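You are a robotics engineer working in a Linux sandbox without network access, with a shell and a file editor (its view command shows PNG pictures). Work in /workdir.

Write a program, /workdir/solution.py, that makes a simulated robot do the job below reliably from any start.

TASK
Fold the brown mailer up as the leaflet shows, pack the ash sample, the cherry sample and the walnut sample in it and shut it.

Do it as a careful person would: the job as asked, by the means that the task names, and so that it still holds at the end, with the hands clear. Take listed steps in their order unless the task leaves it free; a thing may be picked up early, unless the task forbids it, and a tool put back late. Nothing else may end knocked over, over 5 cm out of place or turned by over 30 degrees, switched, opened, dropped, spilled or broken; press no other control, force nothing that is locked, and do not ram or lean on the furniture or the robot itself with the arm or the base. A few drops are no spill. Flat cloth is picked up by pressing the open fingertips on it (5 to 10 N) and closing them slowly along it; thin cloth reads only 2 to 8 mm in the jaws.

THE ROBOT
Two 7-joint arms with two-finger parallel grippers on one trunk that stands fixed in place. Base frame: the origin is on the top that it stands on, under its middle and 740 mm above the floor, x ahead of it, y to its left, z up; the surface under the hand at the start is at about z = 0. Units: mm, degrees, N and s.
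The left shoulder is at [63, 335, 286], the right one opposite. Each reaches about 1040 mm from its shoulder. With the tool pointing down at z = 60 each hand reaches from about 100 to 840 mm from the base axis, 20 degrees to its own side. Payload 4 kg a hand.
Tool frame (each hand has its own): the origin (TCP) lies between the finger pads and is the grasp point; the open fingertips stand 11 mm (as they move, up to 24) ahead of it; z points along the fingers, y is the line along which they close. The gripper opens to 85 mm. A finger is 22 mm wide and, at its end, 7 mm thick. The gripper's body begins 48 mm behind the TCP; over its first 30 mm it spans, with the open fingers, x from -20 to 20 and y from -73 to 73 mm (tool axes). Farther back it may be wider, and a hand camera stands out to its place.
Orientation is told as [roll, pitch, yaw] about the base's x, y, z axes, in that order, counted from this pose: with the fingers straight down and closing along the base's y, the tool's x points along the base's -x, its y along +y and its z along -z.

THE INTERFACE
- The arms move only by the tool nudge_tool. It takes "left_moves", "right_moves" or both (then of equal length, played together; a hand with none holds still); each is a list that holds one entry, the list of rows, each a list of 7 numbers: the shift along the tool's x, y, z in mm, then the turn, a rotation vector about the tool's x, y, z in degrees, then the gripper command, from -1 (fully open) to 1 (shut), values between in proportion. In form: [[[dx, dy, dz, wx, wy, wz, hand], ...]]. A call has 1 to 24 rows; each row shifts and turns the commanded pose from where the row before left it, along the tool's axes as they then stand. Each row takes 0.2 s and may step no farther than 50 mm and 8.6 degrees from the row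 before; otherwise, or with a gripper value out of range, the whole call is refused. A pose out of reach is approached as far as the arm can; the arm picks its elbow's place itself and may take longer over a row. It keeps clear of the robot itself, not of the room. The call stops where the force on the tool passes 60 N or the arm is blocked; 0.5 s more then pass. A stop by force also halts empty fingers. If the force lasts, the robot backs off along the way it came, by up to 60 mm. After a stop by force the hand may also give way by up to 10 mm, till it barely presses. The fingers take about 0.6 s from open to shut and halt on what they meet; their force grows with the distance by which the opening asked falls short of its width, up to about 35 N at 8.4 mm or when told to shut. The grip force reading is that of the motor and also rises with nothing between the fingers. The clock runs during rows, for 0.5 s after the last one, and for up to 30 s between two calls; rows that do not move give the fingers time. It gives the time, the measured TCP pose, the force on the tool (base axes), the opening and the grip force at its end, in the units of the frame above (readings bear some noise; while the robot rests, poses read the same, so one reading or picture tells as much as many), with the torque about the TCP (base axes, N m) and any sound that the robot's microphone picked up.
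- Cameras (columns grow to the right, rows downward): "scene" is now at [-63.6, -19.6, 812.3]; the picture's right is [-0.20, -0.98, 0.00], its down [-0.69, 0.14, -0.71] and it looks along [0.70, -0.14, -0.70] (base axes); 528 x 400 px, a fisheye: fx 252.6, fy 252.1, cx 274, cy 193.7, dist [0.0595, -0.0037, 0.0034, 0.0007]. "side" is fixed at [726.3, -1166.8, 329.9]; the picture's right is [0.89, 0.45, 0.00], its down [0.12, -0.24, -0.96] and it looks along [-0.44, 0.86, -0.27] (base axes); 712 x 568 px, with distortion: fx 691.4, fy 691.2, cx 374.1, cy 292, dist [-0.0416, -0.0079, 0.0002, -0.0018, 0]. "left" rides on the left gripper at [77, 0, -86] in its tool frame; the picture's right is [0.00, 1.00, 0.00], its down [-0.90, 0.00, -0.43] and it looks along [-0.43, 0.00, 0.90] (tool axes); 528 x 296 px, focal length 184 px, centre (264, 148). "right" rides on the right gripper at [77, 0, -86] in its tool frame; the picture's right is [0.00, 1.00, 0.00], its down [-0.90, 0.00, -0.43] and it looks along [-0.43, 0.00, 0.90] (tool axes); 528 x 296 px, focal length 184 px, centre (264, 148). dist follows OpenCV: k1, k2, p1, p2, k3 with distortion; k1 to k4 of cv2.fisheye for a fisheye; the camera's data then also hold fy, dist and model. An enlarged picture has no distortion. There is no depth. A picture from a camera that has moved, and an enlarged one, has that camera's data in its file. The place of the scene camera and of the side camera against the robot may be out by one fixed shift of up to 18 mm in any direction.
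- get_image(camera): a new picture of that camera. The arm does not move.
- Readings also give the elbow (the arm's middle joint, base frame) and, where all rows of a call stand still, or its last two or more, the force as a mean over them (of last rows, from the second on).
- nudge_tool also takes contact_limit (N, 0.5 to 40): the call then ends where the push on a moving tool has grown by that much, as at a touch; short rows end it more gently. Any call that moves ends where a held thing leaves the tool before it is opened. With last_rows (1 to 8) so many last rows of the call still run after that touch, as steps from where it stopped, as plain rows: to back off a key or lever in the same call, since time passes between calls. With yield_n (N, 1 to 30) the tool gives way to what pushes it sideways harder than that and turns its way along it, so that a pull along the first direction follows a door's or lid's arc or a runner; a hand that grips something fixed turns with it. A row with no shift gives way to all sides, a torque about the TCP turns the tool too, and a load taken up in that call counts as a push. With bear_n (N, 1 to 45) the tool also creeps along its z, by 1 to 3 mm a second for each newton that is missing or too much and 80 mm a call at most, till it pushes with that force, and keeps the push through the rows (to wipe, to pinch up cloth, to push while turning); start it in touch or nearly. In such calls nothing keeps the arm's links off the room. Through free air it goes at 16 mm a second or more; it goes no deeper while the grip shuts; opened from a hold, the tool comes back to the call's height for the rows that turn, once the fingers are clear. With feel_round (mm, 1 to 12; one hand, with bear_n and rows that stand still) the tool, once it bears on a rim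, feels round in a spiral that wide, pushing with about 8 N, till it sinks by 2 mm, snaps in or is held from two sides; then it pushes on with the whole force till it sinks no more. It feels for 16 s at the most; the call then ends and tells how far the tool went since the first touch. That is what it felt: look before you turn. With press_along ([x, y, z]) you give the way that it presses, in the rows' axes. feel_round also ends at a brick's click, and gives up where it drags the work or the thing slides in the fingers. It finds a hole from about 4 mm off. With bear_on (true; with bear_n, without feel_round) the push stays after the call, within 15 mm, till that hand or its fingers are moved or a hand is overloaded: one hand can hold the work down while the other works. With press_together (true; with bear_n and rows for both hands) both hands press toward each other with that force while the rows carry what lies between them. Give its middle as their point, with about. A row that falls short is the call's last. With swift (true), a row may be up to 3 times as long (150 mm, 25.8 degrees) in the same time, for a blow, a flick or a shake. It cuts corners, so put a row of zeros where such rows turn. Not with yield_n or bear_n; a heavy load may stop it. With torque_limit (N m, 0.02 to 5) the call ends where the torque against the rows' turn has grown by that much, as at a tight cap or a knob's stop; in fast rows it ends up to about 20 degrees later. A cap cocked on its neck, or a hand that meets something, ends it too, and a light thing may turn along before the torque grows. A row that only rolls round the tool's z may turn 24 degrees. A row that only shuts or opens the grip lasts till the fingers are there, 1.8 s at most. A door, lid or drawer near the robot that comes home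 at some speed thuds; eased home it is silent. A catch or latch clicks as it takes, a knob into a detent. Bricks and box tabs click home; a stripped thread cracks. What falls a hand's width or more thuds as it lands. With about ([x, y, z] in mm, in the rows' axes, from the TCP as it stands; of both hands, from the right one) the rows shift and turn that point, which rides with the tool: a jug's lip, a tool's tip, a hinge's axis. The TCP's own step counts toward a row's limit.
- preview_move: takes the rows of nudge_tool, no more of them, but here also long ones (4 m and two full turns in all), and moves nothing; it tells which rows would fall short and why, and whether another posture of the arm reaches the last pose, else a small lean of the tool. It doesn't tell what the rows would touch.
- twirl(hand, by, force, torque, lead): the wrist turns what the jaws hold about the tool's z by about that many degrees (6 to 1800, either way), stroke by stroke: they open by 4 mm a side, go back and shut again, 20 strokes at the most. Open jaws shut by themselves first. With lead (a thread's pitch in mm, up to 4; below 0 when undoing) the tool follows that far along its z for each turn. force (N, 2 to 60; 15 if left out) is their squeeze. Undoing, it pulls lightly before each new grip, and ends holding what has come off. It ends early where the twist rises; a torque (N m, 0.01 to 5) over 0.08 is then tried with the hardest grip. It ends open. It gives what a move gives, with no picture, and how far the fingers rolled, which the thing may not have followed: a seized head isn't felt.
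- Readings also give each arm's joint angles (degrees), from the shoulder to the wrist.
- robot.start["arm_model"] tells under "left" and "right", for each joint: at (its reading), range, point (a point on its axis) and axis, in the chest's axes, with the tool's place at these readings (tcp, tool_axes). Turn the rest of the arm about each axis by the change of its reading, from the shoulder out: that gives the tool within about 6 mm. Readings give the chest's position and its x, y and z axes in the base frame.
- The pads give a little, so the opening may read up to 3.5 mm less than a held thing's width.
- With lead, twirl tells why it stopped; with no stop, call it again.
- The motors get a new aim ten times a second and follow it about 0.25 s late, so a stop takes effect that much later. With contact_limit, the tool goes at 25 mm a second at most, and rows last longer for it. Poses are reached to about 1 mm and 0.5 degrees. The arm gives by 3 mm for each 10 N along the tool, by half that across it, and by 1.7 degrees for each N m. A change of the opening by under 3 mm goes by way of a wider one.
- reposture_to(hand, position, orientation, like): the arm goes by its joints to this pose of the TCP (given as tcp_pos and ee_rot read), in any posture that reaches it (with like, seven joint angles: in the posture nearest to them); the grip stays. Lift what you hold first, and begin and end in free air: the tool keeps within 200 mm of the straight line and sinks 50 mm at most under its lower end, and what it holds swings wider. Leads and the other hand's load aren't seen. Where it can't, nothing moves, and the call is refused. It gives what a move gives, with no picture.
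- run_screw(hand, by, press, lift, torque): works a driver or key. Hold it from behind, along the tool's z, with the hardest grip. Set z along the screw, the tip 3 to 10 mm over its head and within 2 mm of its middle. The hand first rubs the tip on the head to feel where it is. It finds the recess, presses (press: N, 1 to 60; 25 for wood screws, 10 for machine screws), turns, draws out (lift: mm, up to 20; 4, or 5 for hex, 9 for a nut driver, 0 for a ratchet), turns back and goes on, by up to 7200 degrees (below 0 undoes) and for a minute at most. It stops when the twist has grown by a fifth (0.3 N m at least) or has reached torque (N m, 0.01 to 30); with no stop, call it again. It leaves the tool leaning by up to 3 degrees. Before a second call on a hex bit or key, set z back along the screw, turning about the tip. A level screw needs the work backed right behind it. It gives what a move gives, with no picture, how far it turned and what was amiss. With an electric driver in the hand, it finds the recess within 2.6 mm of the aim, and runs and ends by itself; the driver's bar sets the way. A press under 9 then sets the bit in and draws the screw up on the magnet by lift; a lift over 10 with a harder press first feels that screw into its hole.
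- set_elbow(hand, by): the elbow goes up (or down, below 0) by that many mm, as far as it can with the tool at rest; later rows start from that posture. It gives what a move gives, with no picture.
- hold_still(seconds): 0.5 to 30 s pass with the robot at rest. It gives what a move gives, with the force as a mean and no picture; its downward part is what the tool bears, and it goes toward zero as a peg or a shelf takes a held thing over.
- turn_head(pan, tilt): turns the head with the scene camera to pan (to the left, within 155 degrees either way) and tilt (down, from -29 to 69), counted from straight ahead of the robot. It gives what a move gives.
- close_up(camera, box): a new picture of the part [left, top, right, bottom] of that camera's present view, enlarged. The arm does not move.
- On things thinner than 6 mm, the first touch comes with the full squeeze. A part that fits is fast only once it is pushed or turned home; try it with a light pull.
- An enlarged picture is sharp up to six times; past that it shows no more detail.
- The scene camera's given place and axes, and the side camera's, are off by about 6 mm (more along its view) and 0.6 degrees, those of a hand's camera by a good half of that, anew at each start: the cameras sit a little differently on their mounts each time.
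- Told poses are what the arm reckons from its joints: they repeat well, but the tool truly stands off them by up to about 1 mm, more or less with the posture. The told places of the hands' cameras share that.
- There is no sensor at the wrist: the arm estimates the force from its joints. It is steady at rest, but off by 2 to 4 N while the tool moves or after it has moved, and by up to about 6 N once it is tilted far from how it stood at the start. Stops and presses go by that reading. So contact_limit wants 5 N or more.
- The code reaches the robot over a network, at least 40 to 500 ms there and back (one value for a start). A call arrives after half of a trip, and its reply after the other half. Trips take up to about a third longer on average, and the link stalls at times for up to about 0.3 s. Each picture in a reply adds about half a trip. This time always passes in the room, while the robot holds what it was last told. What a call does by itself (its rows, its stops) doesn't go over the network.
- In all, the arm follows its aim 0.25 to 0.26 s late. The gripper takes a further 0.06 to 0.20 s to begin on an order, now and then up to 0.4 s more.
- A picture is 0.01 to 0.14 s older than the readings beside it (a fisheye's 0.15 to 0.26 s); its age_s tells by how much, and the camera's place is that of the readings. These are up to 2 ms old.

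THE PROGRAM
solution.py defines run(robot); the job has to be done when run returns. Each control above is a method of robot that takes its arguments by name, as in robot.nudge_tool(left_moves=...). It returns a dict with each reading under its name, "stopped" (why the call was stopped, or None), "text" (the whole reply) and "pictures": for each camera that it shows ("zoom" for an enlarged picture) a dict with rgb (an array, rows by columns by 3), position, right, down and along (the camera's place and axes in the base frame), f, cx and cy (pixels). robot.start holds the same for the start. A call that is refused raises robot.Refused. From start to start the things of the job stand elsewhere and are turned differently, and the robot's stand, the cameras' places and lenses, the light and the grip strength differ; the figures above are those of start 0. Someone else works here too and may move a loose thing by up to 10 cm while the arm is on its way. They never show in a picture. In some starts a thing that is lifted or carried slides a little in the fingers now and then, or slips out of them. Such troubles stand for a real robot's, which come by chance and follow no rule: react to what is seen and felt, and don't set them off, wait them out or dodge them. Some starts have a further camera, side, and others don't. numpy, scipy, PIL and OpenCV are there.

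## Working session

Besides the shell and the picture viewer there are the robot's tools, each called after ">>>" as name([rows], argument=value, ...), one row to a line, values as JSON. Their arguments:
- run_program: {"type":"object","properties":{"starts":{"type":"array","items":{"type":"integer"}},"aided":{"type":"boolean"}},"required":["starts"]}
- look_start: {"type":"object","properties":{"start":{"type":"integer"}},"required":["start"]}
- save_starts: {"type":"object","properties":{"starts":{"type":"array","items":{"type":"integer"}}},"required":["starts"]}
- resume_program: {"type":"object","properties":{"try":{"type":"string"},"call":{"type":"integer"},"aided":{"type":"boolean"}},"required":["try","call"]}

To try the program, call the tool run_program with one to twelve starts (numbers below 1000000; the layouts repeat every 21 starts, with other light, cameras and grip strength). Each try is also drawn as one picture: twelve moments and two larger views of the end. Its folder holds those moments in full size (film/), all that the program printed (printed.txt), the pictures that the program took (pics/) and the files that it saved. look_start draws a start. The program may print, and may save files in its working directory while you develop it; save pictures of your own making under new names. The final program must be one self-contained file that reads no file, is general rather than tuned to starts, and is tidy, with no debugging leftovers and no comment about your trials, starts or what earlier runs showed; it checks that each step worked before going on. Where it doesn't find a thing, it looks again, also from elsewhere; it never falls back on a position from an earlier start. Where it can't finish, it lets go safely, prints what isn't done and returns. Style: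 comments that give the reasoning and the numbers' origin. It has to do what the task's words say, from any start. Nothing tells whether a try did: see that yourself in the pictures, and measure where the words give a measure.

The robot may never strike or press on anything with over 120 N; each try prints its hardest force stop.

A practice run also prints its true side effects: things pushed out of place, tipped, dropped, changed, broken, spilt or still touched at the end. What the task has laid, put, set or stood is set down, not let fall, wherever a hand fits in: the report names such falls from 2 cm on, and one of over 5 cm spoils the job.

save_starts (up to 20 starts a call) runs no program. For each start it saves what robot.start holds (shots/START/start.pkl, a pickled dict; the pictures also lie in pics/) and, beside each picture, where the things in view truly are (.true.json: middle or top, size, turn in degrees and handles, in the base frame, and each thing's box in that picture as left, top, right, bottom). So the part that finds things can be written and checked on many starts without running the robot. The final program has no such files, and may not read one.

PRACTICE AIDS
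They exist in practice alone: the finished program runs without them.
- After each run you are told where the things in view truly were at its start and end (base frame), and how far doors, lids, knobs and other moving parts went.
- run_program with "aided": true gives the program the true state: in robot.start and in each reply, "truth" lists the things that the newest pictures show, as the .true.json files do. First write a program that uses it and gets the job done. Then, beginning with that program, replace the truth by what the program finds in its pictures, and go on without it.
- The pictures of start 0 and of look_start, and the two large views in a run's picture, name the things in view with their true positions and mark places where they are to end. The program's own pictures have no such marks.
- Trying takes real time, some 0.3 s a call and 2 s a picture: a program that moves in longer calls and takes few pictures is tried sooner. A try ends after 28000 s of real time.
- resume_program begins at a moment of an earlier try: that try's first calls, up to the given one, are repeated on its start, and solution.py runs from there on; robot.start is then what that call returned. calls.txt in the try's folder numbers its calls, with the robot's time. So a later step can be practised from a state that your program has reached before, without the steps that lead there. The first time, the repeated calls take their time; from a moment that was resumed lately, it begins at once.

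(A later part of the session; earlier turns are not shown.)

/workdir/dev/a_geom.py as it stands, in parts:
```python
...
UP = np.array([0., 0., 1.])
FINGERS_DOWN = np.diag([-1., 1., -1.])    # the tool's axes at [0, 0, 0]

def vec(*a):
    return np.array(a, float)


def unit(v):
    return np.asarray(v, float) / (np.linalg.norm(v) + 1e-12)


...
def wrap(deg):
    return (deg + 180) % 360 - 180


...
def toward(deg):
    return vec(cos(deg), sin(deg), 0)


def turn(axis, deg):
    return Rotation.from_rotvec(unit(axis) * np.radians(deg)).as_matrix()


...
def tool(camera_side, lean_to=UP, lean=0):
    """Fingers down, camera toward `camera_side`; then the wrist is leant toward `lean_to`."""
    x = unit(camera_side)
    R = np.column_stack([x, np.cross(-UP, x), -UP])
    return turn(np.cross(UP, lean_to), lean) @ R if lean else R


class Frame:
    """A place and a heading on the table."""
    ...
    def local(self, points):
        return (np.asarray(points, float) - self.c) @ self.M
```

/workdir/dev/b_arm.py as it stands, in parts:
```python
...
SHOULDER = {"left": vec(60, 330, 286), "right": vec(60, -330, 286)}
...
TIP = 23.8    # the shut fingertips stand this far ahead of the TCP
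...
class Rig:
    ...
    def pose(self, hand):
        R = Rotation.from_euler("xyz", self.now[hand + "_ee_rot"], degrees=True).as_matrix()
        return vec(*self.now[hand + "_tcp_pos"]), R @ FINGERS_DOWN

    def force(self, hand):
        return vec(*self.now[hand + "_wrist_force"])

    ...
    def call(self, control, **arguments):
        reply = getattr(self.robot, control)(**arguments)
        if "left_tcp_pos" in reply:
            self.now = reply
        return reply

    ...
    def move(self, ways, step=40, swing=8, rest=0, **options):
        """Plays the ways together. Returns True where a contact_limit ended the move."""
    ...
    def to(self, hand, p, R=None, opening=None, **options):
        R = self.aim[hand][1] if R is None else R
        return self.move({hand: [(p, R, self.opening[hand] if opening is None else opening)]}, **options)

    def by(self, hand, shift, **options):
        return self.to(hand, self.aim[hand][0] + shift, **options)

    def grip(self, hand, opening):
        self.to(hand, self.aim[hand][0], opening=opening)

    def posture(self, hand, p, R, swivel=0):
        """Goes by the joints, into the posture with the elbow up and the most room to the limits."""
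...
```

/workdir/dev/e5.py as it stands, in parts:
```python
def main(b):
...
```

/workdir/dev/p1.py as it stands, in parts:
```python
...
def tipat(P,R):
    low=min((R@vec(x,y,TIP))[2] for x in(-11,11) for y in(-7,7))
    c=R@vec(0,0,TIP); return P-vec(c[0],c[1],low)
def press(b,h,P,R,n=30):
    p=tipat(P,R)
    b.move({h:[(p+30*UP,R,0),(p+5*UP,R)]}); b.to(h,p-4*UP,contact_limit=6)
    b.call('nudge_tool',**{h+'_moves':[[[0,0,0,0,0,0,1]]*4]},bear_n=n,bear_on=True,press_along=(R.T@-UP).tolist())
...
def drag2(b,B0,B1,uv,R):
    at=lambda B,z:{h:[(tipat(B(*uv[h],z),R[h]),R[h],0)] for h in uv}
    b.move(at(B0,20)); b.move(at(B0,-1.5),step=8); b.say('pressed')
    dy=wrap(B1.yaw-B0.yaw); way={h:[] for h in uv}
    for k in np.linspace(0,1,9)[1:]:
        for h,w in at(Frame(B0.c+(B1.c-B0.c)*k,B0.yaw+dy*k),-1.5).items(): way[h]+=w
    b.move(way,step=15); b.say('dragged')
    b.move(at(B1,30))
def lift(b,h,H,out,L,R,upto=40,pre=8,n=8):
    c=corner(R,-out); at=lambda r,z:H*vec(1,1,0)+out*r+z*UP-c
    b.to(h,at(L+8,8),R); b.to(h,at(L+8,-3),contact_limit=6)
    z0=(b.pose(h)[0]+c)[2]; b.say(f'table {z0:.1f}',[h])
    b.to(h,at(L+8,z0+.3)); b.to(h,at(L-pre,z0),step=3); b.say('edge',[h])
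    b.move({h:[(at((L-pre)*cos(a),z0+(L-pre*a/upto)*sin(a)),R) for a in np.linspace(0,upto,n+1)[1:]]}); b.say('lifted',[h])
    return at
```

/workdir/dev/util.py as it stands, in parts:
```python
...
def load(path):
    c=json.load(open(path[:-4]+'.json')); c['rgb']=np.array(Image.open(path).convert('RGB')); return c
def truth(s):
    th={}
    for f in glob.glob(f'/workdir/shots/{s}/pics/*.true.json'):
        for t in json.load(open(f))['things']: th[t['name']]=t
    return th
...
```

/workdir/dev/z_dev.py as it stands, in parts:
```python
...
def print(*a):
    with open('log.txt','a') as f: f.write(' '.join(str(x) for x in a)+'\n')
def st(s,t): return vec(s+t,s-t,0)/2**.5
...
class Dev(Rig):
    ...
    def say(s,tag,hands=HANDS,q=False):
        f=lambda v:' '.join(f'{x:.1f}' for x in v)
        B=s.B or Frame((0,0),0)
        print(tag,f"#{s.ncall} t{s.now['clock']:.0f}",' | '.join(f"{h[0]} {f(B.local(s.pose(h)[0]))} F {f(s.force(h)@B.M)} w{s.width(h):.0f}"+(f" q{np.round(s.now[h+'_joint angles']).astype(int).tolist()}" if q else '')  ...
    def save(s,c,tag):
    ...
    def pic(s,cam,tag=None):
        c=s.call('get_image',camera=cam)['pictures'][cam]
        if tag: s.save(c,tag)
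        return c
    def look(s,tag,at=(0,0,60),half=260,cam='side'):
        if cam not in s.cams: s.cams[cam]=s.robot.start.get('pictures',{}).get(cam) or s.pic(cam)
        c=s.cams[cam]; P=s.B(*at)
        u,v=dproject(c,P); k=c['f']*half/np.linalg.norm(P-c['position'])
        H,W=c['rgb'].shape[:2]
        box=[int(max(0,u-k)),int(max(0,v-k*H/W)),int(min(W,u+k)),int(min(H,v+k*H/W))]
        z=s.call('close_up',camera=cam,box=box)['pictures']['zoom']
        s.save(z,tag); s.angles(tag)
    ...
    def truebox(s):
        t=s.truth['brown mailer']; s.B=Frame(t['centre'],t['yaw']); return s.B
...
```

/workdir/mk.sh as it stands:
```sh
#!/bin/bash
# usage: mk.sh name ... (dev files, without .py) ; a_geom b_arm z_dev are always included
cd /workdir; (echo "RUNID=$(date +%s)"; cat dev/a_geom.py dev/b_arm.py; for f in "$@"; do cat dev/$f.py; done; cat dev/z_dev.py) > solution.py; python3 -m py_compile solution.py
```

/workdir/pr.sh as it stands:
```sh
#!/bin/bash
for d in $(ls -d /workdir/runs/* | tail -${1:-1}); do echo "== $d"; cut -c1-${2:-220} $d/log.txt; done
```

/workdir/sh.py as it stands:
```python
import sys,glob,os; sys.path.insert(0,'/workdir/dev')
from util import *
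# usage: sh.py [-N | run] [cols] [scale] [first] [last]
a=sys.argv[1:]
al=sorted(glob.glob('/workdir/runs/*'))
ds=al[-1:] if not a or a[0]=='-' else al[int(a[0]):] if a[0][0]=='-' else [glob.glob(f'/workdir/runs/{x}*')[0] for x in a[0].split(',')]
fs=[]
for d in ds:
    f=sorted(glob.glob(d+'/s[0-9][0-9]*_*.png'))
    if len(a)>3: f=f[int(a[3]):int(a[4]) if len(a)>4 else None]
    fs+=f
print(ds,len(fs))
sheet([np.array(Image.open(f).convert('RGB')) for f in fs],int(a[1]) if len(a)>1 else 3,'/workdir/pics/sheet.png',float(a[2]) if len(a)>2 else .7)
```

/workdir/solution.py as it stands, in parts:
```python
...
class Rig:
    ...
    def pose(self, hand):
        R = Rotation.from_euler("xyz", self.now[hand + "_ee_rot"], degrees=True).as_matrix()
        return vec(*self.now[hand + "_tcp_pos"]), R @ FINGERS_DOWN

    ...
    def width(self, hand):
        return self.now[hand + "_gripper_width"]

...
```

View /workdir/pics/sheet.png

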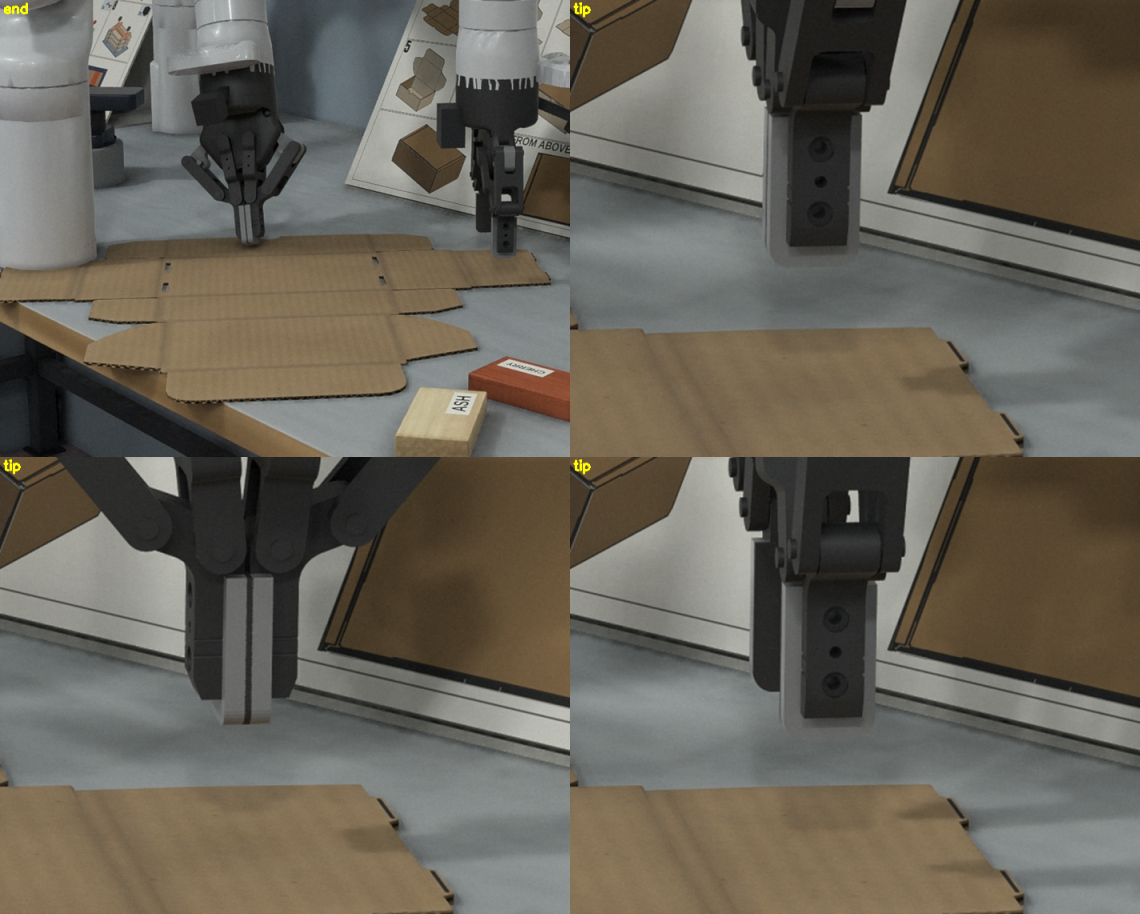

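```bash
cd /workdir
python3 - <<'E'
s=open('/workdir/dev/p1.py').read()
s=s.replace("""    at=lambda B,z:{h:[(tipat(B(*uv[h],z),R[h]),R[h],0)] for h in uv}
    b.move(at(B0,20)); b.move(at(B0,-1.5),step=8)""","""    at=lambda B,z:{h:[(tipat(B(*uv[h],z),R[h]),R[h],0)] for h in uv}
    b.move(at(B0,20)); b.move(at(B0,-6),step=8)""").replace("B0.yaw+dy*k),-1.5)","B0.yaw+dy*k),-6)")
open('/workdir/dev/p1.py','w').write(s)
E
./mk.sh p1 e4
```

```text
(no output)
```

>>> run_program(starts=[17], aided=true)

```text
start 17: the program ran to its end; ended at 34 s after 10 calls; force stops 0; side effects: none; picture: runs/012_start17/film.png
truly, at the start (base frame, mm): brown mailer middle [282.0, -366.0, 2.0], turned -170.0 degrees; ash sample middle [453.0, -730.0, 8.0], turned 83.0 degrees; brown mailer inside top [282.0, -370.0, 3.0], turned -170.0 degrees; cherry sample middle [518.0, -658.0, 8.0], turned 145.0 degrees; walnut sample middle [663.0, -526.0, 8.0], turned -173.0 degrees; leaflet middle [531.0, -78.0, 133.0], turned -41.0 degrees; brown mailer left lid wing middle [432.0, -532.0, 2.0], turned to 0.0 degrees (shut 90.0, open 0.0); brown mailer left front ear middle [390.0, -249.0, 2.0], turned to -0.0 degrees (shut 90.0, open 0.0); brown mailer lid middle [316.0, -553.0, 2.0], turned to 0.0 degrees (shut 90.0, open 0.0); brown mailer left back ear middle [424.0, -436.0, 2.0], turned to 0.0 degrees (shut 90.0, open 0.0); brown mailer tuck flap middle [333.0, -642.0, 2.0], turned to -0.0 degrees (shut 90.0, open 0.0); brown mailer back wall middle [299.0, -460.0, 2.0], turned to -0.0 degrees (shut 90.0, open 0.0); brown mailer front wall middle [264.0, -272.0, 2.0], turned to 0.0 degrees (shut 90.0, open 0.0); brown mailer left outer wall middle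 [417.0, -341.0, 2.0], turned to 0.0 degrees (shut 90.0, open 0.0); brown mailer right lid wing middle [200.0, -575.0, 2.0], turned to 0.0 degrees (shut 90.0, open 0.0); brown mailer left wall top middle [455.0, -334.0, 2.0], turned to 0.0 degrees (shut 90.0, open 0.0)
truly, at the end (base frame, mm): brown mailer middle [318.0, -343.0, 2.0], turned 168.0 degrees; ash sample middle [453.0, -730.0, 8.0], turned 83.0 degrees; brown mailer inside top [318.0, -347.0, 3.0], turned 168.0 degrees; cherry sample middle [518.0, -658.0, 8.0], turned 145.0 degrees; walnut sample middle [663.0, -526.0, 8.0], turned -173.0 degrees; brown mailer left front ear middle [463.0, -276.0, 2.0], turned to 0.3 degrees (shut 90.0, open 0.0); brown mailer front wall middle [338.0, -249.0, 2.0], turned to -0.0 degrees (shut 90.0, open 0.0); brown mailer right outer wall middle [183.0, -314.0, 2.0], turned to 0.0 degrees (shut 90.0, open 0.0); brown mailer right front ear middle [213.0, -224.0, 2.0], turned to 0.0 degrees (shut 90.0, open 0.0); brown mailer right wall top middle [146.0, -307.0, 2.0], turned to 0.1 degrees (shut 90.0, open 0.0); brown mailer left outer wall middle [453.0, -371.0, 2.0], turned to 0.0 degrees (shut 90.0, open 0.0); brown mailer back wall middle [299.0, -437.0, 2.0], turned to -0.0 degrees (shut 90.0, open 0.0); brown mailer right back ear middle [174.0, -409.0, 2.0], turned to 0.1 degrees (shut 90.0, open 0.0); brown mailer left wall top middle [491.0, -379.0, 2.0], turned to -0.3 degrees (shut 90.0, open 0.0); brown mailer right inner wall middle [110.0, -299.0, 2.0], turned to 0.1 degrees (shut 90.0, open 0.0); brown mailer left inner wall middle [527.0, -387.0, 2.0], turned to 0.3 degrees (shut 90.0, open 0.0)
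truly, parts that move: brown mailer left lid wing turns from 90 (shut) to 0 (open) degrees: 0 at the start, 0 to 0.2 on the way, 0.2 at the end; brown mailer left front ear turns from 90 (shut) to 0 (open) degrees: -0 at the start, -0 to 0.3 on the way, 0.3 at the end; brown mailer lid turns from 90 (shut) to 0 (open) degrees: 0 at the start, 0 to 0 on the way, 0 at the end; brown mailer left back ear turns from 90 (shut) to 0 (open) degrees: 0 at the start, 0 to 0.2 on the way, 0.2 at the end; brown mailer tuck flap turns from 90 (shut) to 0 (open) degrees: -0 at the start, -0 to -0 on the way, -0 at the end; brown mailer back wall turns from 90 (shut) to 0 (open) degrees: -0 at the start, -0 to -0 on the way, -0 at the end; brown mailer front wall turns from 90 (shut) to 0 (open) degrees: 0 at the start, 0 to 0 on the way, -0 at the end; brown mailer left outer wall turns from 90 (shut) to 0 (open) degrees: 0 at the start, 0 to 0 on the way, 0 at the end
```

```bash
cd /workdir && ./pr.sh 1 && python3 sh.py - 4 .55
```

```text
== /workdir/runs/012_start17
r #2 t8 l -172.8 -300.9 330.0 F 0.3 0.7 -0.3 w0 q[39, 27, -14, 67, 6, 86, 128] | r -213.1 0.4 200.3 F -0.6 1.3 0.1 w85 q[0, 23, -1, 98, 0, 59, -20]
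l #3 t21 l -113.1 -249.9 300.3 F 0.2 1.3 0.4 w0 q[53, 16, 0, 92, -7, 53, -99] | r -213.1 0.4 200.2 F -1.4 0.5 -0.1 w85 q[0, 23, -1, 98, 0, 59, -20]
pressed #6 t26 l 1.2 -102.3 27.5 F 0.6 -1.6 10.2 w0 | r -213.4 0.1 25.6 F 4.8 -0.1 17.7 w0
dragged #7 t30 l -152.2 -129.7 25.7 F 4.0 0.2 7.9 w0 | r -225.2 98.7 25.9 F -2.6 -3.0 14.3 w0
  > dragged  | box -7 64 2 yaw 28 tilt 0
Traceback (most recent call last):
  File "solution.py", line 316, in run
    try: main(Dev(robot))
         ~~~~^^^^^^^^^^^^
  File "solution.py", line 248, in main
    b.move({'left':[(B(90,0,60),RL)],'right':[(B(-60,-140,80),RR)]}); b.say('ready',q=True)
    ~~~~~~^^^^^^^^^^^^^^^^^^^^^^^^^^^^^^^^^^^^^^^^^^^^^^^^^^^^^^^^^^
  File "solution.py", line 182, in move
    raise Trouble("the %s hand stopped short: %s" % (" and ".join(ways), reply["stopped"] or "out of reach"))
<run_path>.Trouble: the left and right hand stopped short: out of reach

['/workdir/runs/012_start17'] 1
```

View /workdir/pics/sheet.png

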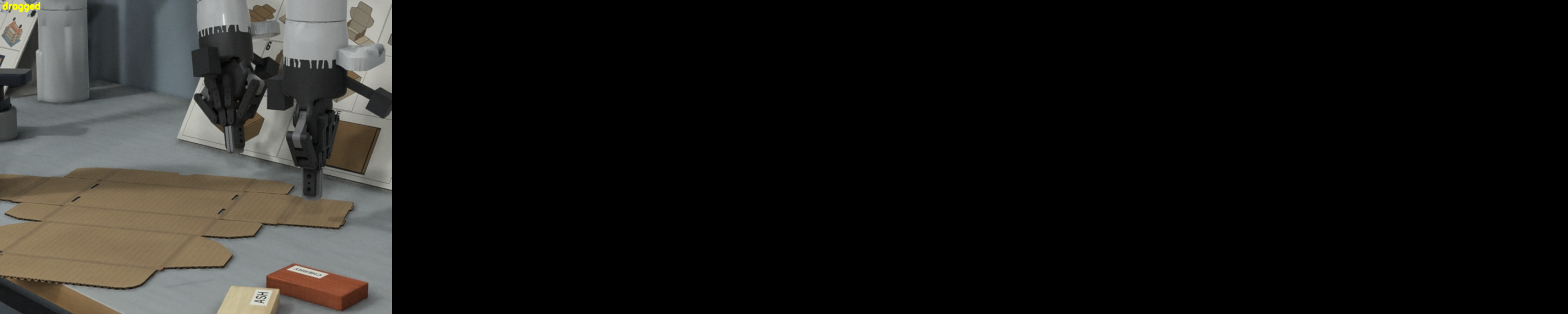

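```bash
cd /workdir
cat > dev/p2.py <<'E'
ALONG=toward(-45); BACK=toward(45)
PIVOT=(0,53)
Q=st(-55,395)
STATION=Frame(st(40,415),150)
PIN=tool(toward(-75),toward(105),25)
PUSH=tool(ALONG)
def slide(b,P0,P1):
    b.move({'left':[(tipat(P0+25*UP,PIN),PIN,0)]})
    b.to('left',tipat(P0-6*UP,PIN),step=10); b.say('pressed',['left'])
    b.to('left',tipat(P1-6*UP,PIN),step=15); b.say('slid',['left'])
    b.to('left',tipat(P1+0*UP,PIN)); b.say('pin',['left'])
# points of cut edges and the way a push on them goes, for turning counter-clockwise
EDGES=[((215,-57),(0,1)),((-215,57),(0,-1)),((89,275),(-1,0)),((-157,-90),(1,0)),((110,-127),(0,1))]
def spin(b,B,by):
    P=B(*PIVOT); sg=np.sign(by); best=None
    for (u,v),(nu,nv) in EDGES:
        u,nu=u*sg,nu*sg
        at=lambda a,off=0:P+turn(UP,a)@(B(u-nu*(10+off),v-nv*(10+off))-P)
        ok=lambda p:p@BACK<160 and np.linalg.norm((p-SHOULDER['right'])[:2])>262 and (p-P)@ALONG>20
        if not ok(at(0,25)): continue
        way=[]
        for a in np.linspace(0,by,int(abs(by)/6)+2):
            if not ok(at(a)): break
            way.append((a,at(a)))
        if way and (best is None or abs(way[-1][0])>abs(best[1][-1][0])): best=(at(0,25),way)
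    p0,way=best
    b.move({'right':[(p0+(TIP+60)*UP,PUSH,0),(p0+(TIP+6)*UP,PUSH)]})
    b.move({'right':[(p0+(TIP+.3)*UP,PUSH)]+[(p+(TIP+.3)*UP,PUSH) for a,p in way]},step=20); b.say(f'spun {way[-1][0]:.0f}')
    back=unit(way[-2][1]-way[-1][1])
    b.move({'right':[(b.aim['right'][0]+8*back,PUSH),(b.aim['right'][0]+8*back+60*UP,PUSH)]})
def tostation(b):
    B=b.truebox()
    b.move({'left':[(vec(400,-40,330),b.aim['left'][1],0)]})
    b.posture('right',st(50,620)+200*UP,PUSH)
    b.posture('left',vec(330,-130,300),PIN)
    b.to('left',tipat(B(*PIVOT,120),PIN))
    slide(b,B(*PIVOT),Q); b.B=Frame(Q-B.M@vec(*PIVOT,0),B.yaw); b.look('slid')
    for i in range(5):
        B=b.truebox(); by=wrap(STATION.yaw-B.yaw)
        if abs(by)<2.5: break
        spin(b,B,by); b.look('spun')
    P=B(*PIVOT); d=STATION(*PIVOT)-P; p=b.aim['left'][0]
    b.to('left',p-6*UP); b.to('left',p-6*UP+d+3*unit(d),step=15); b.by('left',40*UP)
    b.B=STATION; b.look('station')
E
cat > dev/e6.py <<'E'
def main(b):
    tostation(b); B=b.truebox(); U,W=B.U,B.V
    RL=tool(-W,U,35); RR=tool(-W)
    b.move({'left':[(B(90,0,70),RL)],'right':[(B(-200,-60,80),RR)]}); b.to('right',B(-60,-140,80)); b.say('ready',q=True)
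    press(b,'left',B(65,0,3),RL); b.say('hold',q=True); b.look('hold')
    at=lift(b,'right',B(-60,-61.5),-W,68.5,RR); b.look('lifted')
    b.to('right',at(72,34)); b.look('free40')
    b.move({'right':[(at(r,z),RR) for r,z in((75,12),(58,14),(50,24),(42,33),(30,42),(15,47),(1.5,48))]},step=8); b.say('90'); b.look('held90')
    b.to('right',at(50,48)); b.look('free90')
    for a in(105,115):
        b.to('right',at(1.5+48/np.tan(np.radians(a)),48),step=10); b.say(f'{a}'); b.look(f'held{a}')
        b.to('right',at(40,48)); b.look(f'free{a}')
    b.call('hold_still',seconds=20); b.look('20s')
E
./mk.sh p1 p2 e6
```

```text
(no output)
```

>>> run_program(starts=[17], aided=true)

```text
start 17: the program crashed; ended at 0 s after 0 calls; force stops 0; side effects: none; picture: runs/013_start17/film.png
truly, at the start (base frame, mm): brown mailer middle [282.0, -366.0, 2.0], turned -170.0 degrees; ash sample middle [453.0, -730.0, 8.0], turned 83.0 degrees; brown mailer inside top [282.0, -370.0, 3.0], turned -170.0 degrees; cherry sample middle [518.0, -658.0, 8.0], turned 145.0 degrees; walnut sample middle [663.0, -526.0, 8.0], turned -173.0 degrees; leaflet middle [531.0, -78.0, 133.0], turned -41.0 degrees; brown mailer left lid wing middle [432.0, -532.0, 2.0], turned to 0.0 degrees (shut 90.0, open 0.0); brown mailer left front ear middle [390.0, -249.0, 2.0], turned to -0.0 degrees (shut 90.0, open 0.0); brown mailer lid middle [316.0, -553.0, 2.0], turned to 0.0 degrees (shut 90.0, open 0.0); brown mailer left back ear middle [424.0, -436.0, 2.0], turned to 0.0 degrees (shut 90.0, open 0.0); brown mailer tuck flap middle [333.0, -642.0, 2.0], turned to -0.0 degrees (shut 90.0, open 0.0); brown mailer back wall middle [299.0, -460.0, 2.0], turned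 to -0.0 degrees (shut 90.0, open 0.0); brown mailer front wall middle [264.0, -272.0, 2.0], turned to 0.0 degrees (shut 90.0, open 0.0); brown mailer left outer wall middle [417.0, -341.0, 2.0], turned to 0.0 degrees (shut 90.0, open 0.0); brown mailer right lid wing middle [200.0, -575.0, 2.0], turned to 0.0 degrees (shut 90.0, open 0.0); brown mailer left wall top middle [455.0, -334.0, 2.0], turned to 0.0 degrees (shut 90.0, open 0.0)
truly, at the end (base frame, mm): brown mailer middle [282.0, -366.0, 2.0], turned -170.0 degrees; ash sample middle [453.0, -730.0, 8.0], turned 83.0 degrees; brown mailer inside top [282.0, -370.0, 3.0], turned -170.0 degrees; cherry sample middle [518.0, -658.0, 8.0], turned 145.0 degrees; walnut sample middle [663.0, -526.0, 8.0], turned -173.0 degrees; leaflet middle [531.0, -78.0, 133.0], turned -41.0 degrees; brown mailer left lid wing middle [432.0, -532.0, 2.0], turned to 0.0 degrees (shut 90.0, open 0.0); brown mailer left front ear middle [390.0, -249.0, 2.0], turned to -0.0 degrees (shut 90.0, open 0.0); brown mailer lid middle [316.0, -553.0, 2.0], turned to 0.0 degrees (shut 90.0, open 0.0); brown mailer left back ear middle [424.0, -436.0, 2.0], turned to 0.0 degrees (shut 90.0, open 0.0); brown mailer tuck flap middle [333.0, -642.0, 2.0], turned to -0.0 degrees (shut 90.0, open 0.0); brown mailer back wall middle [299.0, -460.0, 2.0], turned to -0.0 degrees (shut 90.0, open 0.0); brown mailer front wall middle [264.0, -272.0, 2.0], turned to 0.0 degrees (shut 90.0, open 0.0); brown mailer left outer wall middle [417.0, -341.0, 2.0], turned to 0.0 degrees (shut 90.0, open 0.0); brown mailer right lid wing middle [200.0, -575.0, 2.0], turned to 0.0 degrees (shut 90.0, open 0.0); brown mailer left wall top middle [455.0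, -334.0, 2.0], turned to 0.0 degrees (shut 90.0, open 0.0)
truly, parts that move: brown mailer left lid wing turns from 90 (shut) to 0 (open) degrees: 0 at the start, 0 to 0 on the way, 0 at the end; brown mailer left front ear turns from 90 (shut) to 0 (open) degrees: -0 at the start, -0 to -0 on the way, -0 at the end; brown mailer lid turns from 90 (shut) to 0 (open) degrees: 0 at the start, 0 to 0 on the way, 0 at the end; brown mailer left back ear turns from 90 (shut) to 0 (open) degrees: 0 at the start, 0 to 0 on the way, 0 at the end; brown mailer tuck flap turns from 90 (shut) to 0 (open) degrees: -0 at the start, -0 to -0 on the way, -0 at the end; brown mailer back wall turns from 90 (shut) to 0 (open) degrees: -0 at the start, -0 to -0 on the way, -0 at the end; brown mailer front wall turns from 90 (shut) to 0 (open) degrees: 0 at the start, 0 to 0 on the way, 0 at the end; brown mailer left outer wall turns from 90 (shut) to 0 (open) degrees: 0 at the start, 0 to 0 on the way, 0 at the end
Traceback (most recent call last):
  File "solution.py", line 240, in <module>
    Q=st(-55,395)
      ^^
NameError: name 'st' is not defined. Did you mean: 'set'?
```

```bash
cd /workdir && ./pr.sh 1 && python3 sh.py - 4 .55
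```

```text
== /workdir/runs/013_start17cut: /workdir/runs/013_start17/log.txt: No such file or directory
```

View /workdir/pics/sheet.png

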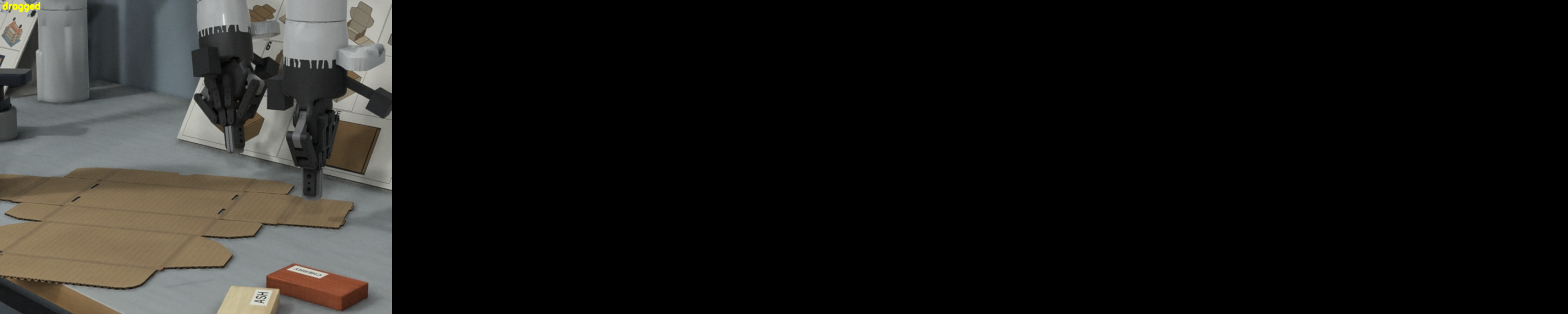

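```bash
cd /workdir && cat > dry.py <<'E'
"""kinematic dry run of solution.py: python3 dry.py start [station]"""
import sys,os,pickle,copy,runpy,tempfile,numpy as np
from scipy.spatial.transform import Rotation as Rot
sys.path.insert(0,'/workdir/dev'); from util import truth
G=runpy.run_path('/workdir/solution.py')
class Refused(Exception): pass
class Mock:
    Refused=Refused
    def __init__(s,n,station):
        s.start=pickle.load(open(f'/workdir/shots/{n}/start.pkl','rb')); s.tr=truth(n)
        if station: s.tr['brown mailer'].update(centre=list(G['STATION'].c),yaw=G['STATION'].yaw)
        s.start['truth']=list(s.tr.values()); s.r={k:v for k,v in s.start.items() if k not in('pictures','truth')}
        s.r.update(stopped=None,text='')
        s.P={h:[np.array(s.r[h+'_tcp_pos'],float),G['FINGERS_DOWN'].copy()] for h in('left','right')}; s.bad=set(); s.n=0
    def reply(s,**k):
        s.n+=1
        for h,(p,R) in s.P.items():
            s.r[h+'_tcp_pos']=list(p); s.r[h+'_ee_rot']=list(Rot.from_matrix(R@G['FINGERS_DOWN']).as_euler('xyz',degrees=True))
            q=max((G['joints'](h,p,R,0,f) for f in(0,1)),key=G['spare'])
            if q is not None: s.r[h+'_joint angles']=list(q)
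        return dict(s.r,**k)
    def chk(s,h):
        p,R=s.P[h]; m=max(G['spare'](G['joints'](h,p,R,0,f)) for f in(0,1))
        if m<2 and (s.n,h) not in s.bad: s.bad.add((s.n,h)); print('DRY call',s.n+1,h,'margin',round(m),p.round(),'wrist dist',round(np.linalg.norm(p-309.5*R[:,2]-G['SHOULDER'][h])))
    def nudge_tool(s,left_moves=None,right_moves=None,contact_limit=None,**k):
        stop=None
        for h,m in(('left',left_moves),('right',right_moves)):
            if not m: continue
            assert 1<=len(m[0])<=24
            for r in m[0]:
                r=np.array(r); assert np.linalg.norm(r[:3])<=50.01 and (np.linalg.norm(r[3:6])<=8.61 or abs(r[5])<=24 and np.linalg.norm(r[:5])<1e-6) and abs(r[6])<=1,r
                p,R=s.P[h]; s.P[h]=[p+R@r[:3],R@Rot.from_rotvec(np.radians(r[3:6])).as_matrix()]; s.chk(h)
                s.r[h+'_gripper_width']=(1-r[6])*42.5
            n=len(m[0])
        s.r['clock']+=.2*n+.7
        return s.reply(stopped=stop)
    def reposture_to(s,hand,position,orientation,like=None):
        s.P[hand]=[np.array(position),Rot.from_euler('xyz',orientation,degrees=True).as_matrix()@G['FINGERS_DOWN']]; s.chk(hand); s.r['clock']+=5; return s.reply()
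    def get_image(s,camera): return s.reply(pictures={camera:copy.deepcopy(s.start['pictures'][camera])},truth=list(s.tr.values()))
    def close_up(s,camera,box): return s.reply(pictures={'zoom':copy.deepcopy(s.start['pictures'][camera])},truth=list(s.tr.values()))
    def hold_still(s,seconds): return s.reply()
    def set_elbow(s,hand,by): return s.reply()
    def turn_head(s,pan,tilt): return s.reply()
os.chdir(tempfile.mkdtemp()); m=Mock(int(sys.argv[1]),len(sys.argv)>2); G['run'](m)
if os.path.exists('log.txt'):
    t=open('log.txt').read(); print(t if os.environ.get('V') else t[t.index('Traceback'):] if 'Traceback' in t else t[-600:] if 'File "' in t else 'ok')
print('calls',m.n,'clock',round(m.r['clock']))
E
cat >> dev/a_geom.py <<'E'
# The table runs obliquely past the robot: these point to its back and along it to the right.
BACK, ALONG = toward(45), toward(-45)


def st(back, along):
    return back * BACK + along * ALONG


E
sed -i '/^def st(s,t)/d' dev/z_dev.py; sed -i '/^ALONG=/d' dev/p2.py; ./mk.sh p1 p2 e6; python3 dry.py 17; python3 dry.py 17 1
```

```text
DRY call 34 left margin -99 [ 193. -382.   70.] wrist dist 745
DRY call 36 left margin -99 [ 205. -380.   57.] wrist dist 741
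DRY call 37 left margin -99 [ 205. -380.   23.] wrist dist 741
DRY call 38 left margin -99 [ 205. -380.   23.] wrist dist 741
ok
calls 61 clock 91
ok
calls 41 clock 50
```

>>> run_program(starts=[17], aided=true)

```text
start 17: the program ran to its end; ended at 71 s after 34 calls; force stops 0; side effects: none; picture: runs/014_start17/film.png
truly, at the start (base frame, mm): brown mailer middle [282.0, -366.0, 2.0], turned -170.0 degrees; ash sample middle [453.0, -730.0, 8.0], turned 83.0 degrees; brown mailer inside top [282.0, -370.0, 3.0], turned -170.0 degrees; cherry sample middle [518.0, -658.0, 8.0], turned 145.0 degrees; walnut sample middle [663.0, -526.0, 8.0], turned -173.0 degrees; leaflet middle [531.0, -78.0, 133.0], turned -41.0 degrees; brown mailer left lid wing middle [432.0, -532.0, 2.0], turned to 0.0 degrees (shut 90.0, open 0.0); brown mailer left front ear middle [390.0, -249.0, 2.0], turned to -0.0 degrees (shut 90.0, open 0.0); brown mailer lid middle [316.0, -553.0, 2.0], turned to 0.0 degrees (shut 90.0, open 0.0); brown mailer left back ear middle [424.0, -436.0, 2.0], turned to 0.0 degrees (shut 90.0, open 0.0); brown mailer tuck flap middle [333.0, -642.0, 2.0], turned to -0.0 degrees (shut 90.0, open 0.0); brown mailer back wall middle [299.0, -460.0, 2.0], turned to -0.0 degrees (shut 90.0, open 0.0); brown mailer front wall middle [264.0, -272.0, 2.0], turned to 0.0 degrees (shut 90.0, open 0.0); brown mailer left outer wall middle [417.0, -341.0, 2.0], turned to 0.0 degrees (shut 90.0, open 0.0); brown mailer right lid wing middle [200.0, -575.0, 2.0], turned to 0.0 degrees (shut 90.0, open 0.0); brown mailer left wall top middle [455.0, -334.0, 2.0], turned to 0.0 degrees (shut 90.0, open 0.0)
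truly, at the end (base frame, mm): brown mailer middle [282.0, -297.0, 2.0], turned 169.0 degrees; ash sample middle [453.0, -730.0, 8.0], turned 83.0 degrees; brown mailer inside top [282.0, -301.0, 3.0], turned 169.0 degrees; cherry sample middle [518.0, -658.0, 8.0], turned 145.0 degrees; walnut sample middle [663.0, -526.0, 8.0], turned -173.0 degrees; brown mailer right outer wall middle [147.0, -272.0, 2.0], turned to 0.0 degrees (shut 90.0, open 0.0); brown mailer left inner wall middle [492.0, -337.0, 2.0], turned to 0.0 degrees (shut 90.0, open 0.0); brown mailer left wall top middle [455.0, -330.0, 2.0], turned to -0.0 degrees (shut 90.0, open 0.0); brown mailer left outer wall middle [418.0, -323.0, 2.0], turned to 0.0 degrees (shut 90.0, open 0.0); brown mailer right wall top middle [109.0, -265.0, 2.0], turned to -0.0 degrees (shut 90.0, open 0.0); brown mailer left front ear middle [425.0, -228.0, 2.0], turned to 0.0 degrees (shut 90.0, open 0.0); brown mailer right front ear middle [174.0, -181.0, 2.0], turned to 0.1 degrees (shut 90.0, open 0.0); brown mailer right back ear middle [139.0, -367.0, 2.0], turned to 0.1 degrees (shut 90.0, open 0.0); brown mailer front wall middle [300.0, -203.0, 2.0], turned to 0.1 degrees (shut 90.0, open 0.0); brown mailer back wall middle [265.0, -392.0, 2.0], turned to -0.0 degrees (shut 90.0, open 0.0); brown mailer right inner wall middle [73.0, -258.0, 2.0], turned to -0.0 degrees (shut 90.0, open 0.0)
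truly, parts that move: brown mailer left lid wing turns from 90 (shut) to 0 (open) degrees: 0 at the start, 0 to 0.1 on the way, 0 at the end; brown mailer left front ear turns from 90 (shut) to 0 (open) degrees: -0 at the start, -0 to -0 on the way, 0 at the end; brown mailer lid turns from 90 (shut) to 0 (open) degrees: 0 at the start, 0 to 0 on the way, -0 at the end; brown mailer left back ear turns from 90 (shut) to 0 (open) degrees: 0 at the start, 0 to 0 on the way, 0 at the end; brown mailer tuck flap turns from 90 (shut) to 0 (open) degrees: -0 at the start, -0 to -0 on the way, 0 at the end; brown mailer back wall turns from 90 (shut) to 0 (open) degrees: -0 at the start, -0 to -0 on the way, -0 at the end; brown mailer front wall turns from 90 (shut) to 0 (open) degrees: 0 at the start, 0 to 0.2 on the way, 0.1 at the end; brown mailer left outer wall turns from 90 (shut) to 0 (open) degrees: 0 at the start, 0 to 0 on the way, 0 at the end
```

```bash
cd /workdir && ./pr.sh 1 && python3 sh.py - 4 .55
```

```text
== /workdir/runs/014_start17
pressed #6 t20 l 1.4 44.0 29.0 F -0.5 -2.4 10.7 w0
slid #7 t22 l 32.4 -58.9 29.1 F -2.0 5.4 9.1 w0
pin #8 t23 l 33.6 -62.4 29.2 F -0.5 3.5 3.7 w0
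  > slid  | box -19 63 2 yaw 1 tilt 0
spun -41 #11 t30 l 20.9 -19.9 29.2 F -0.9 1.4 5.5 w0 | r 70.7 286.4 26.5 F -3.3 0.6 4.7 w0
  > spun  | box 6 4 2 yaw -8 tilt 0
spun -33 #15 t37 l 18.2 -21.4 29.2 F 0.4 0.8 6.0 w0 | r 37.2 294.7 26.3 F -4.2 0.4 6.1 w0
  > spun  | box 4 4 2 yaw -6 tilt 0
spun -27 #19 t46 l 15.5 -23.6 29.2 F -0.5 0.4 6.2 w0 | r -245.7 43.7 26.2 F 0.0 -4.2 6.9 w0
  > spun  | box -1 3 2 yaw -3 tilt 0
spun -24 #23 t52 l 17.8 -25.6 29.2 F -1.1 1.6 5.7 w0 | r -245.7 30.5 26.0 F -0.2 -3.6 6.3 w0
  > spun  | box -1 2 2 yaw -1 tilt 0
spun -23 #27 t58 l 19.5 -27.2 29.2 F -1.4 0.5 6.1 w0 | r -244.3 26.4 26.0 F 1.2 -4.1 6.7 w0
  > spun  | box -0 2 2 yaw -2 tilt 0
  > station  | box 18 47 2 yaw 19 tilt 0
Traceback (most recent call last):
  File "solution.py", line 359, in run
    try: main(Dev(robot))
         ~~~~^^^^^^^^^^^^
  File "solution.py", line 292, in main
    b.move({'left':[(B(90,0,70),RL)],'right':[(B(-200,-60,80),RR)]}); b.to('right',B(-60,-140,80)); b.say('ready',q=True)
    ~~~~~~^^^^^^^^^^^^^^^^^^^^^^^^^^^^^^^^^^^^^^^^^^^^^^^^^^^^^^^^^^
  File "solution.py", line 190, in move
    raise Trouble("the %s hand stopped short: %s" % (" and ".join(ways), reply["stopped"] or "out of reach"))
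<run_path>.Trouble: the left and right hand stopped short: out of reach

['/workdir/runs/014_start17'] 7
```

View /workdir/pics/sheet.png

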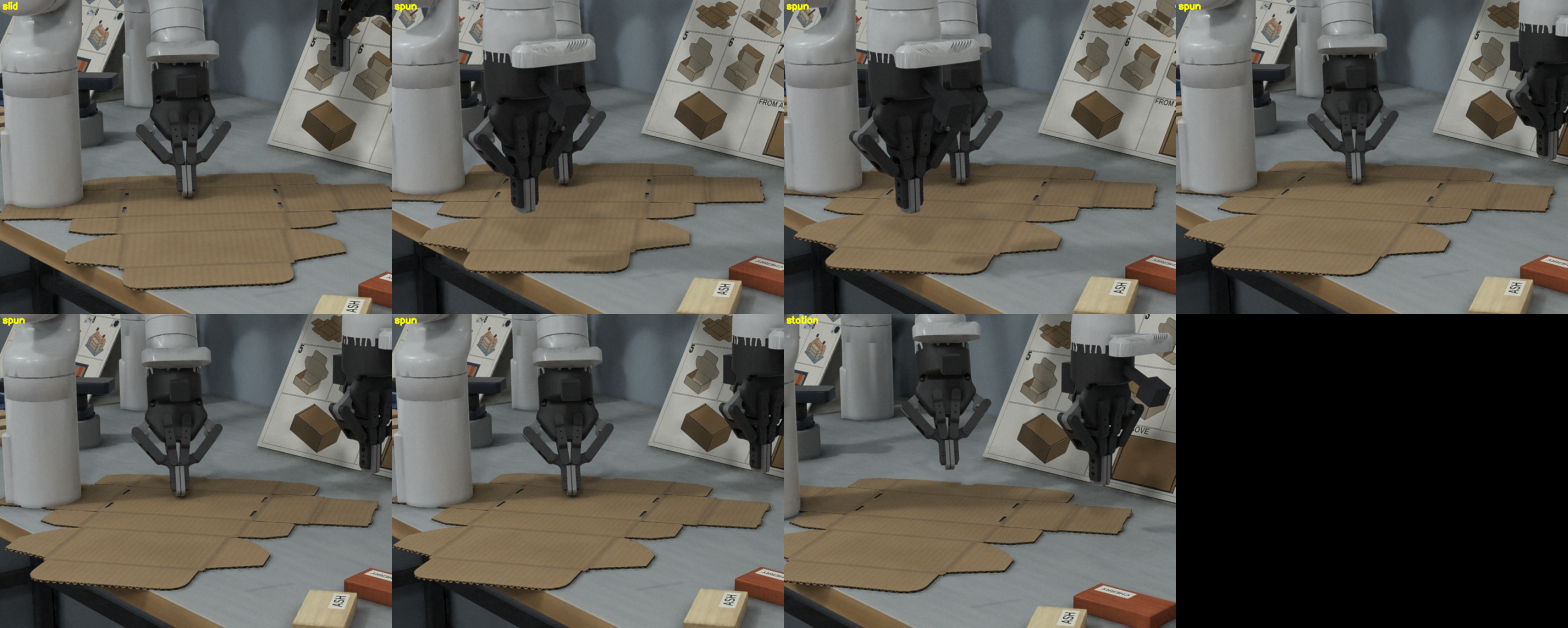

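```bash
cd /workdir && cat > dev/e7.py <<'E'
def main(b):
    B=b.truebox(); U,W=B.U,B.V; h='right'; R=tool(U)
    b.posture(h,B(30,0,150),R); b.grip(h,0)
    def where(tag):
        b.call('close_up',camera='side',box=[100,250,600,500]); m=b.truth['brown mailer']
        print(tag,B.local(vec(*m['centre']))[:2].round(),m['yaw']-B.yaw,'finger',B.local(b.pose(h)[0]).round(1),(b.force(h)@B.M).round(1))
    for over,step in ((2,10),(8,10),(8,2),(16,10)):
        b.to(h,B(30,0,TIP+10)); b.to(h,B(30,0,TIP+2.4-over),step=8); where(f'over {over} step {step}')
        b.by(h,-30*U,step=step); where('  out'); b.by(h,30*U,step=step); where('  back')
        b.to(h,B(30,0,TIP+10))
    # free edge pushes at the front edge
    for RR,half,z in((tool(-W),11,.3),(tool(U),7,.3)):
        b.to(h,B(60,-130-half-30,TIP+30),RR); b.to(h,B(60,-130-half-30,TIP+z),step=8); where('edge')
        b.to(h,B(60,-130-half+10+(10 if half==7 else 0),TIP+z),step=8); where('  pushed')
        b.by(h,40*UP)
    b.look('end')
E
./mk.sh p1 e7; python3 dry.py 1
```

```text
ok
calls 47 clock 48
```

>>> run_program(starts=[1], aided=true)

```text
start 1: the program ran to its end; ended at 16 s after 14 calls; force stops 1, the hardest at 60 N; side effects: sample box is still touched; picture: runs/015_start1/film.png
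truly, at the start (base frame, mm): brown mailer middle [292.0, -469.0, 2.0], turned -57.0 degrees; ash sample middle [479.0, -772.0, 8.0], turned 53.0 degrees; brown mailer inside top [295.0, -467.0, 3.0], turned -57.0 degrees; cherry sample middle [510.0, -609.0, 8.0], turned -65.0 degrees; walnut sample middle [672.0, -452.0, 8.0], turned -139.0 degrees; brown mailer right inner wall middle [409.0, -647.0, 2.0], turned to 0.0 degrees (shut 90.0, open 0.0); brown mailer right wall top middle [389.0, -616.0, 2.0], turned to 0.0 degrees (shut 90.0, open 0.0); brown mailer right outer wall middle [368.0, -584.0, 2.0], turned to 0.0 degrees (shut 90.0, open 0.0); brown mailer right back ear middle [441.0, -523.0, 2.0], turned to 0.0 degrees (shut 90.0, open 0.0); brown mailer right front ear middle [283.0, -627.0, 2.0], turned to -0.0 degrees (shut 90.0, open 0.0); brown mailer right lid wing middle [516.0, -462.0, 2.0], turned to 0.0 degrees (shut 90.0, open 0.0); brown mailer back wall middle [372.0, -416.0, 2.0], turned to -0.0 degrees (shut 90.0, open 0.0); brown mailer front wall middle [212.0, -521.0, 2.0], turned to 0.0 degrees (shut 90.0, open 0.0); leaflet middle [582.0, -104.0, 133.0], turned -43.0 degrees; brown mailer lid middle [451.0, -364.0, 2.0], turned to -0.0 degrees (shut 90.0, open 0.0); brown mailer left lid wing middle [387.0, -266.0, 2.0], turned to 0.0 degrees (shut 90.0, open 0.0)
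truly, at the end (base frame, mm): brown mailer middle [290.0, -464.0, 2.0], turned -57.0 degrees; ash sample middle [479.0, -772.0, 8.0], turned 53.0 degrees; brown mailer inside top [294.0, -462.0, 3.0], turned -57.0 degrees; cherry sample middle [510.0, -609.0, 8.0], turned -65.0 degrees; walnut sample middle [672.0, -452.0, 8.0], turned -139.0 degrees; brown mailer front wall middle [210.0, -517.0, 2.0], turned to 0.1 degrees (shut 90.0, open 0.0); brown mailer back wall middle [371.0, -412.0, 2.0], turned to 0.0 degrees (shut 90.0, open 0.0); brown mailer right outer wall middle [366.0, -580.0, 2.0], turned to 0.1 degrees (shut 90.0, open 0.0); brown mailer right front ear middle [281.0, -623.0, 2.0], turned to 0.0 degrees (shut 90.0, open 0.0); brown mailer right back ear middle [439.0, -519.0, 2.0], turned to 0.0 degrees (shut 90.0, open 0.0); brown mailer right wall top middle [387.0, -612.0, 2.0], turned to -0.0 degrees (shut 90.0, open 0.0); brown mailer left outer wall middle [215.0, -349.0, 2.0], turned to 0.0 degrees (shut 90.0, open 0.0); brown mailer left front ear middle [141.0, -409.0, 2.0], turned to 0.0 degrees (shut 90.0, open 0.0); brown mailer right inner wall middle [407.0, -643.0, 2.0], turned to -0.0 degrees (shut 90.0, open 0.0); brown mailer left back ear middle [300.0, -306.0, 2.0], turned to 0.0 degrees (shut 90.0, open 0.0); brown mailer lid middle [450.0, -360.0, 2.0], turned to -0.0 degrees (shut 90.0, open 0.0)
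truly, parts that move: brown mailer right inner wall turns from 90 (shut) to 0 (open) degrees: 0 at the start, 0 to 0 on the way, -0 at the end; brown mailer right wall top turns from 90 (shut) to 0 (open) degrees: 0 at the start, 0 to 0 on the way, -0 at the end; brown mailer right outer wall turns from 90 (shut) to 0 (open) degrees: 0 at the start, 0 to 0.1 on the way, 0.1 at the end; brown mailer right back ear turns from 90 (shut) to 0 (open) degrees: 0 at the start, 0 to 0 on the way, 0 at the end; brown mailer right front ear turns from 90 (shut) to 0 (open) degrees: -0 at the start, -0 to -0 on the way, 0 at the end; brown mailer right lid wing turns from 90 (shut) to 0 (open) degrees: 0 at the start, 0 to 0 on the way, 0 at the end; brown mailer back wall turns from 90 (shut) to 0 (open) degrees: -0 at the start, -0 to -0 on the way, 0 at the end; brown mailer front wall turns from 90 (shut) to 0 (open) degrees: 0 at the start, 0 to 0.1 on the way, 0.1 at the end
```

```bash
cd /workdir && ./pr.sh 1
```

```text
== /workdir/runs/015_start1
over 2 step 10 [0. 0.] 0.0 finger [30.1 -0.5 26.9] [-1.8  1.1 10. ]
  out [-10.   1.] 0.0 finger [ 3.1  0.6 26.8] [3.2 0.8 9.6]
  back [-2.  1.] 0.0 finger [27.3 -0.3 26.8] [-4.8 -0.8  3.4]
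over 8 step 10 [-1.  1.] 0.0 finger [30.   0.1 26.6] [-1.  -0.4 22. ]
, line 254, in main
    b.by(h,-30*U,step=step); where('  out'); b.by(h,30*U,step=step); where('  back')
    ~~~~^^^^^^^^^^^^^^^^^^^
  File "solution.py", line 200, in by
    return self.to(hand, self.aim[hand][0] + shift, **options)
           ~~~~~~~^^^^^^^^^^^^^^^^^^^^^^^^^^^^^^^^^^^^^^^^^^^^
  File "solution.py", line 197, in to
    return self.move({hand: [(p, R, self.opening[hand] if opening is None else opening)]}, **options)
           ~~~~~~~~~^^^^^^^^^^^^^^^^^^^^^^^^^^^^^^^^^^^^^^^^^^^^^^^^^^^^^^^^^^^^^^^^^^^^^^^^^^^^^^^^^
  File "solution.py", line 190, in move
    raise Trouble("the %s hand stopped short: %s" % (" and ".join(ways), reply["stopped"] or "out of reach"))
<run_path>.Trouble: the right hand stopped short: stopped in row 3 (right hand): the force on the tool passed its limit at 60 N (the readings are from after the stop); the commanded pose is now the measured one
```

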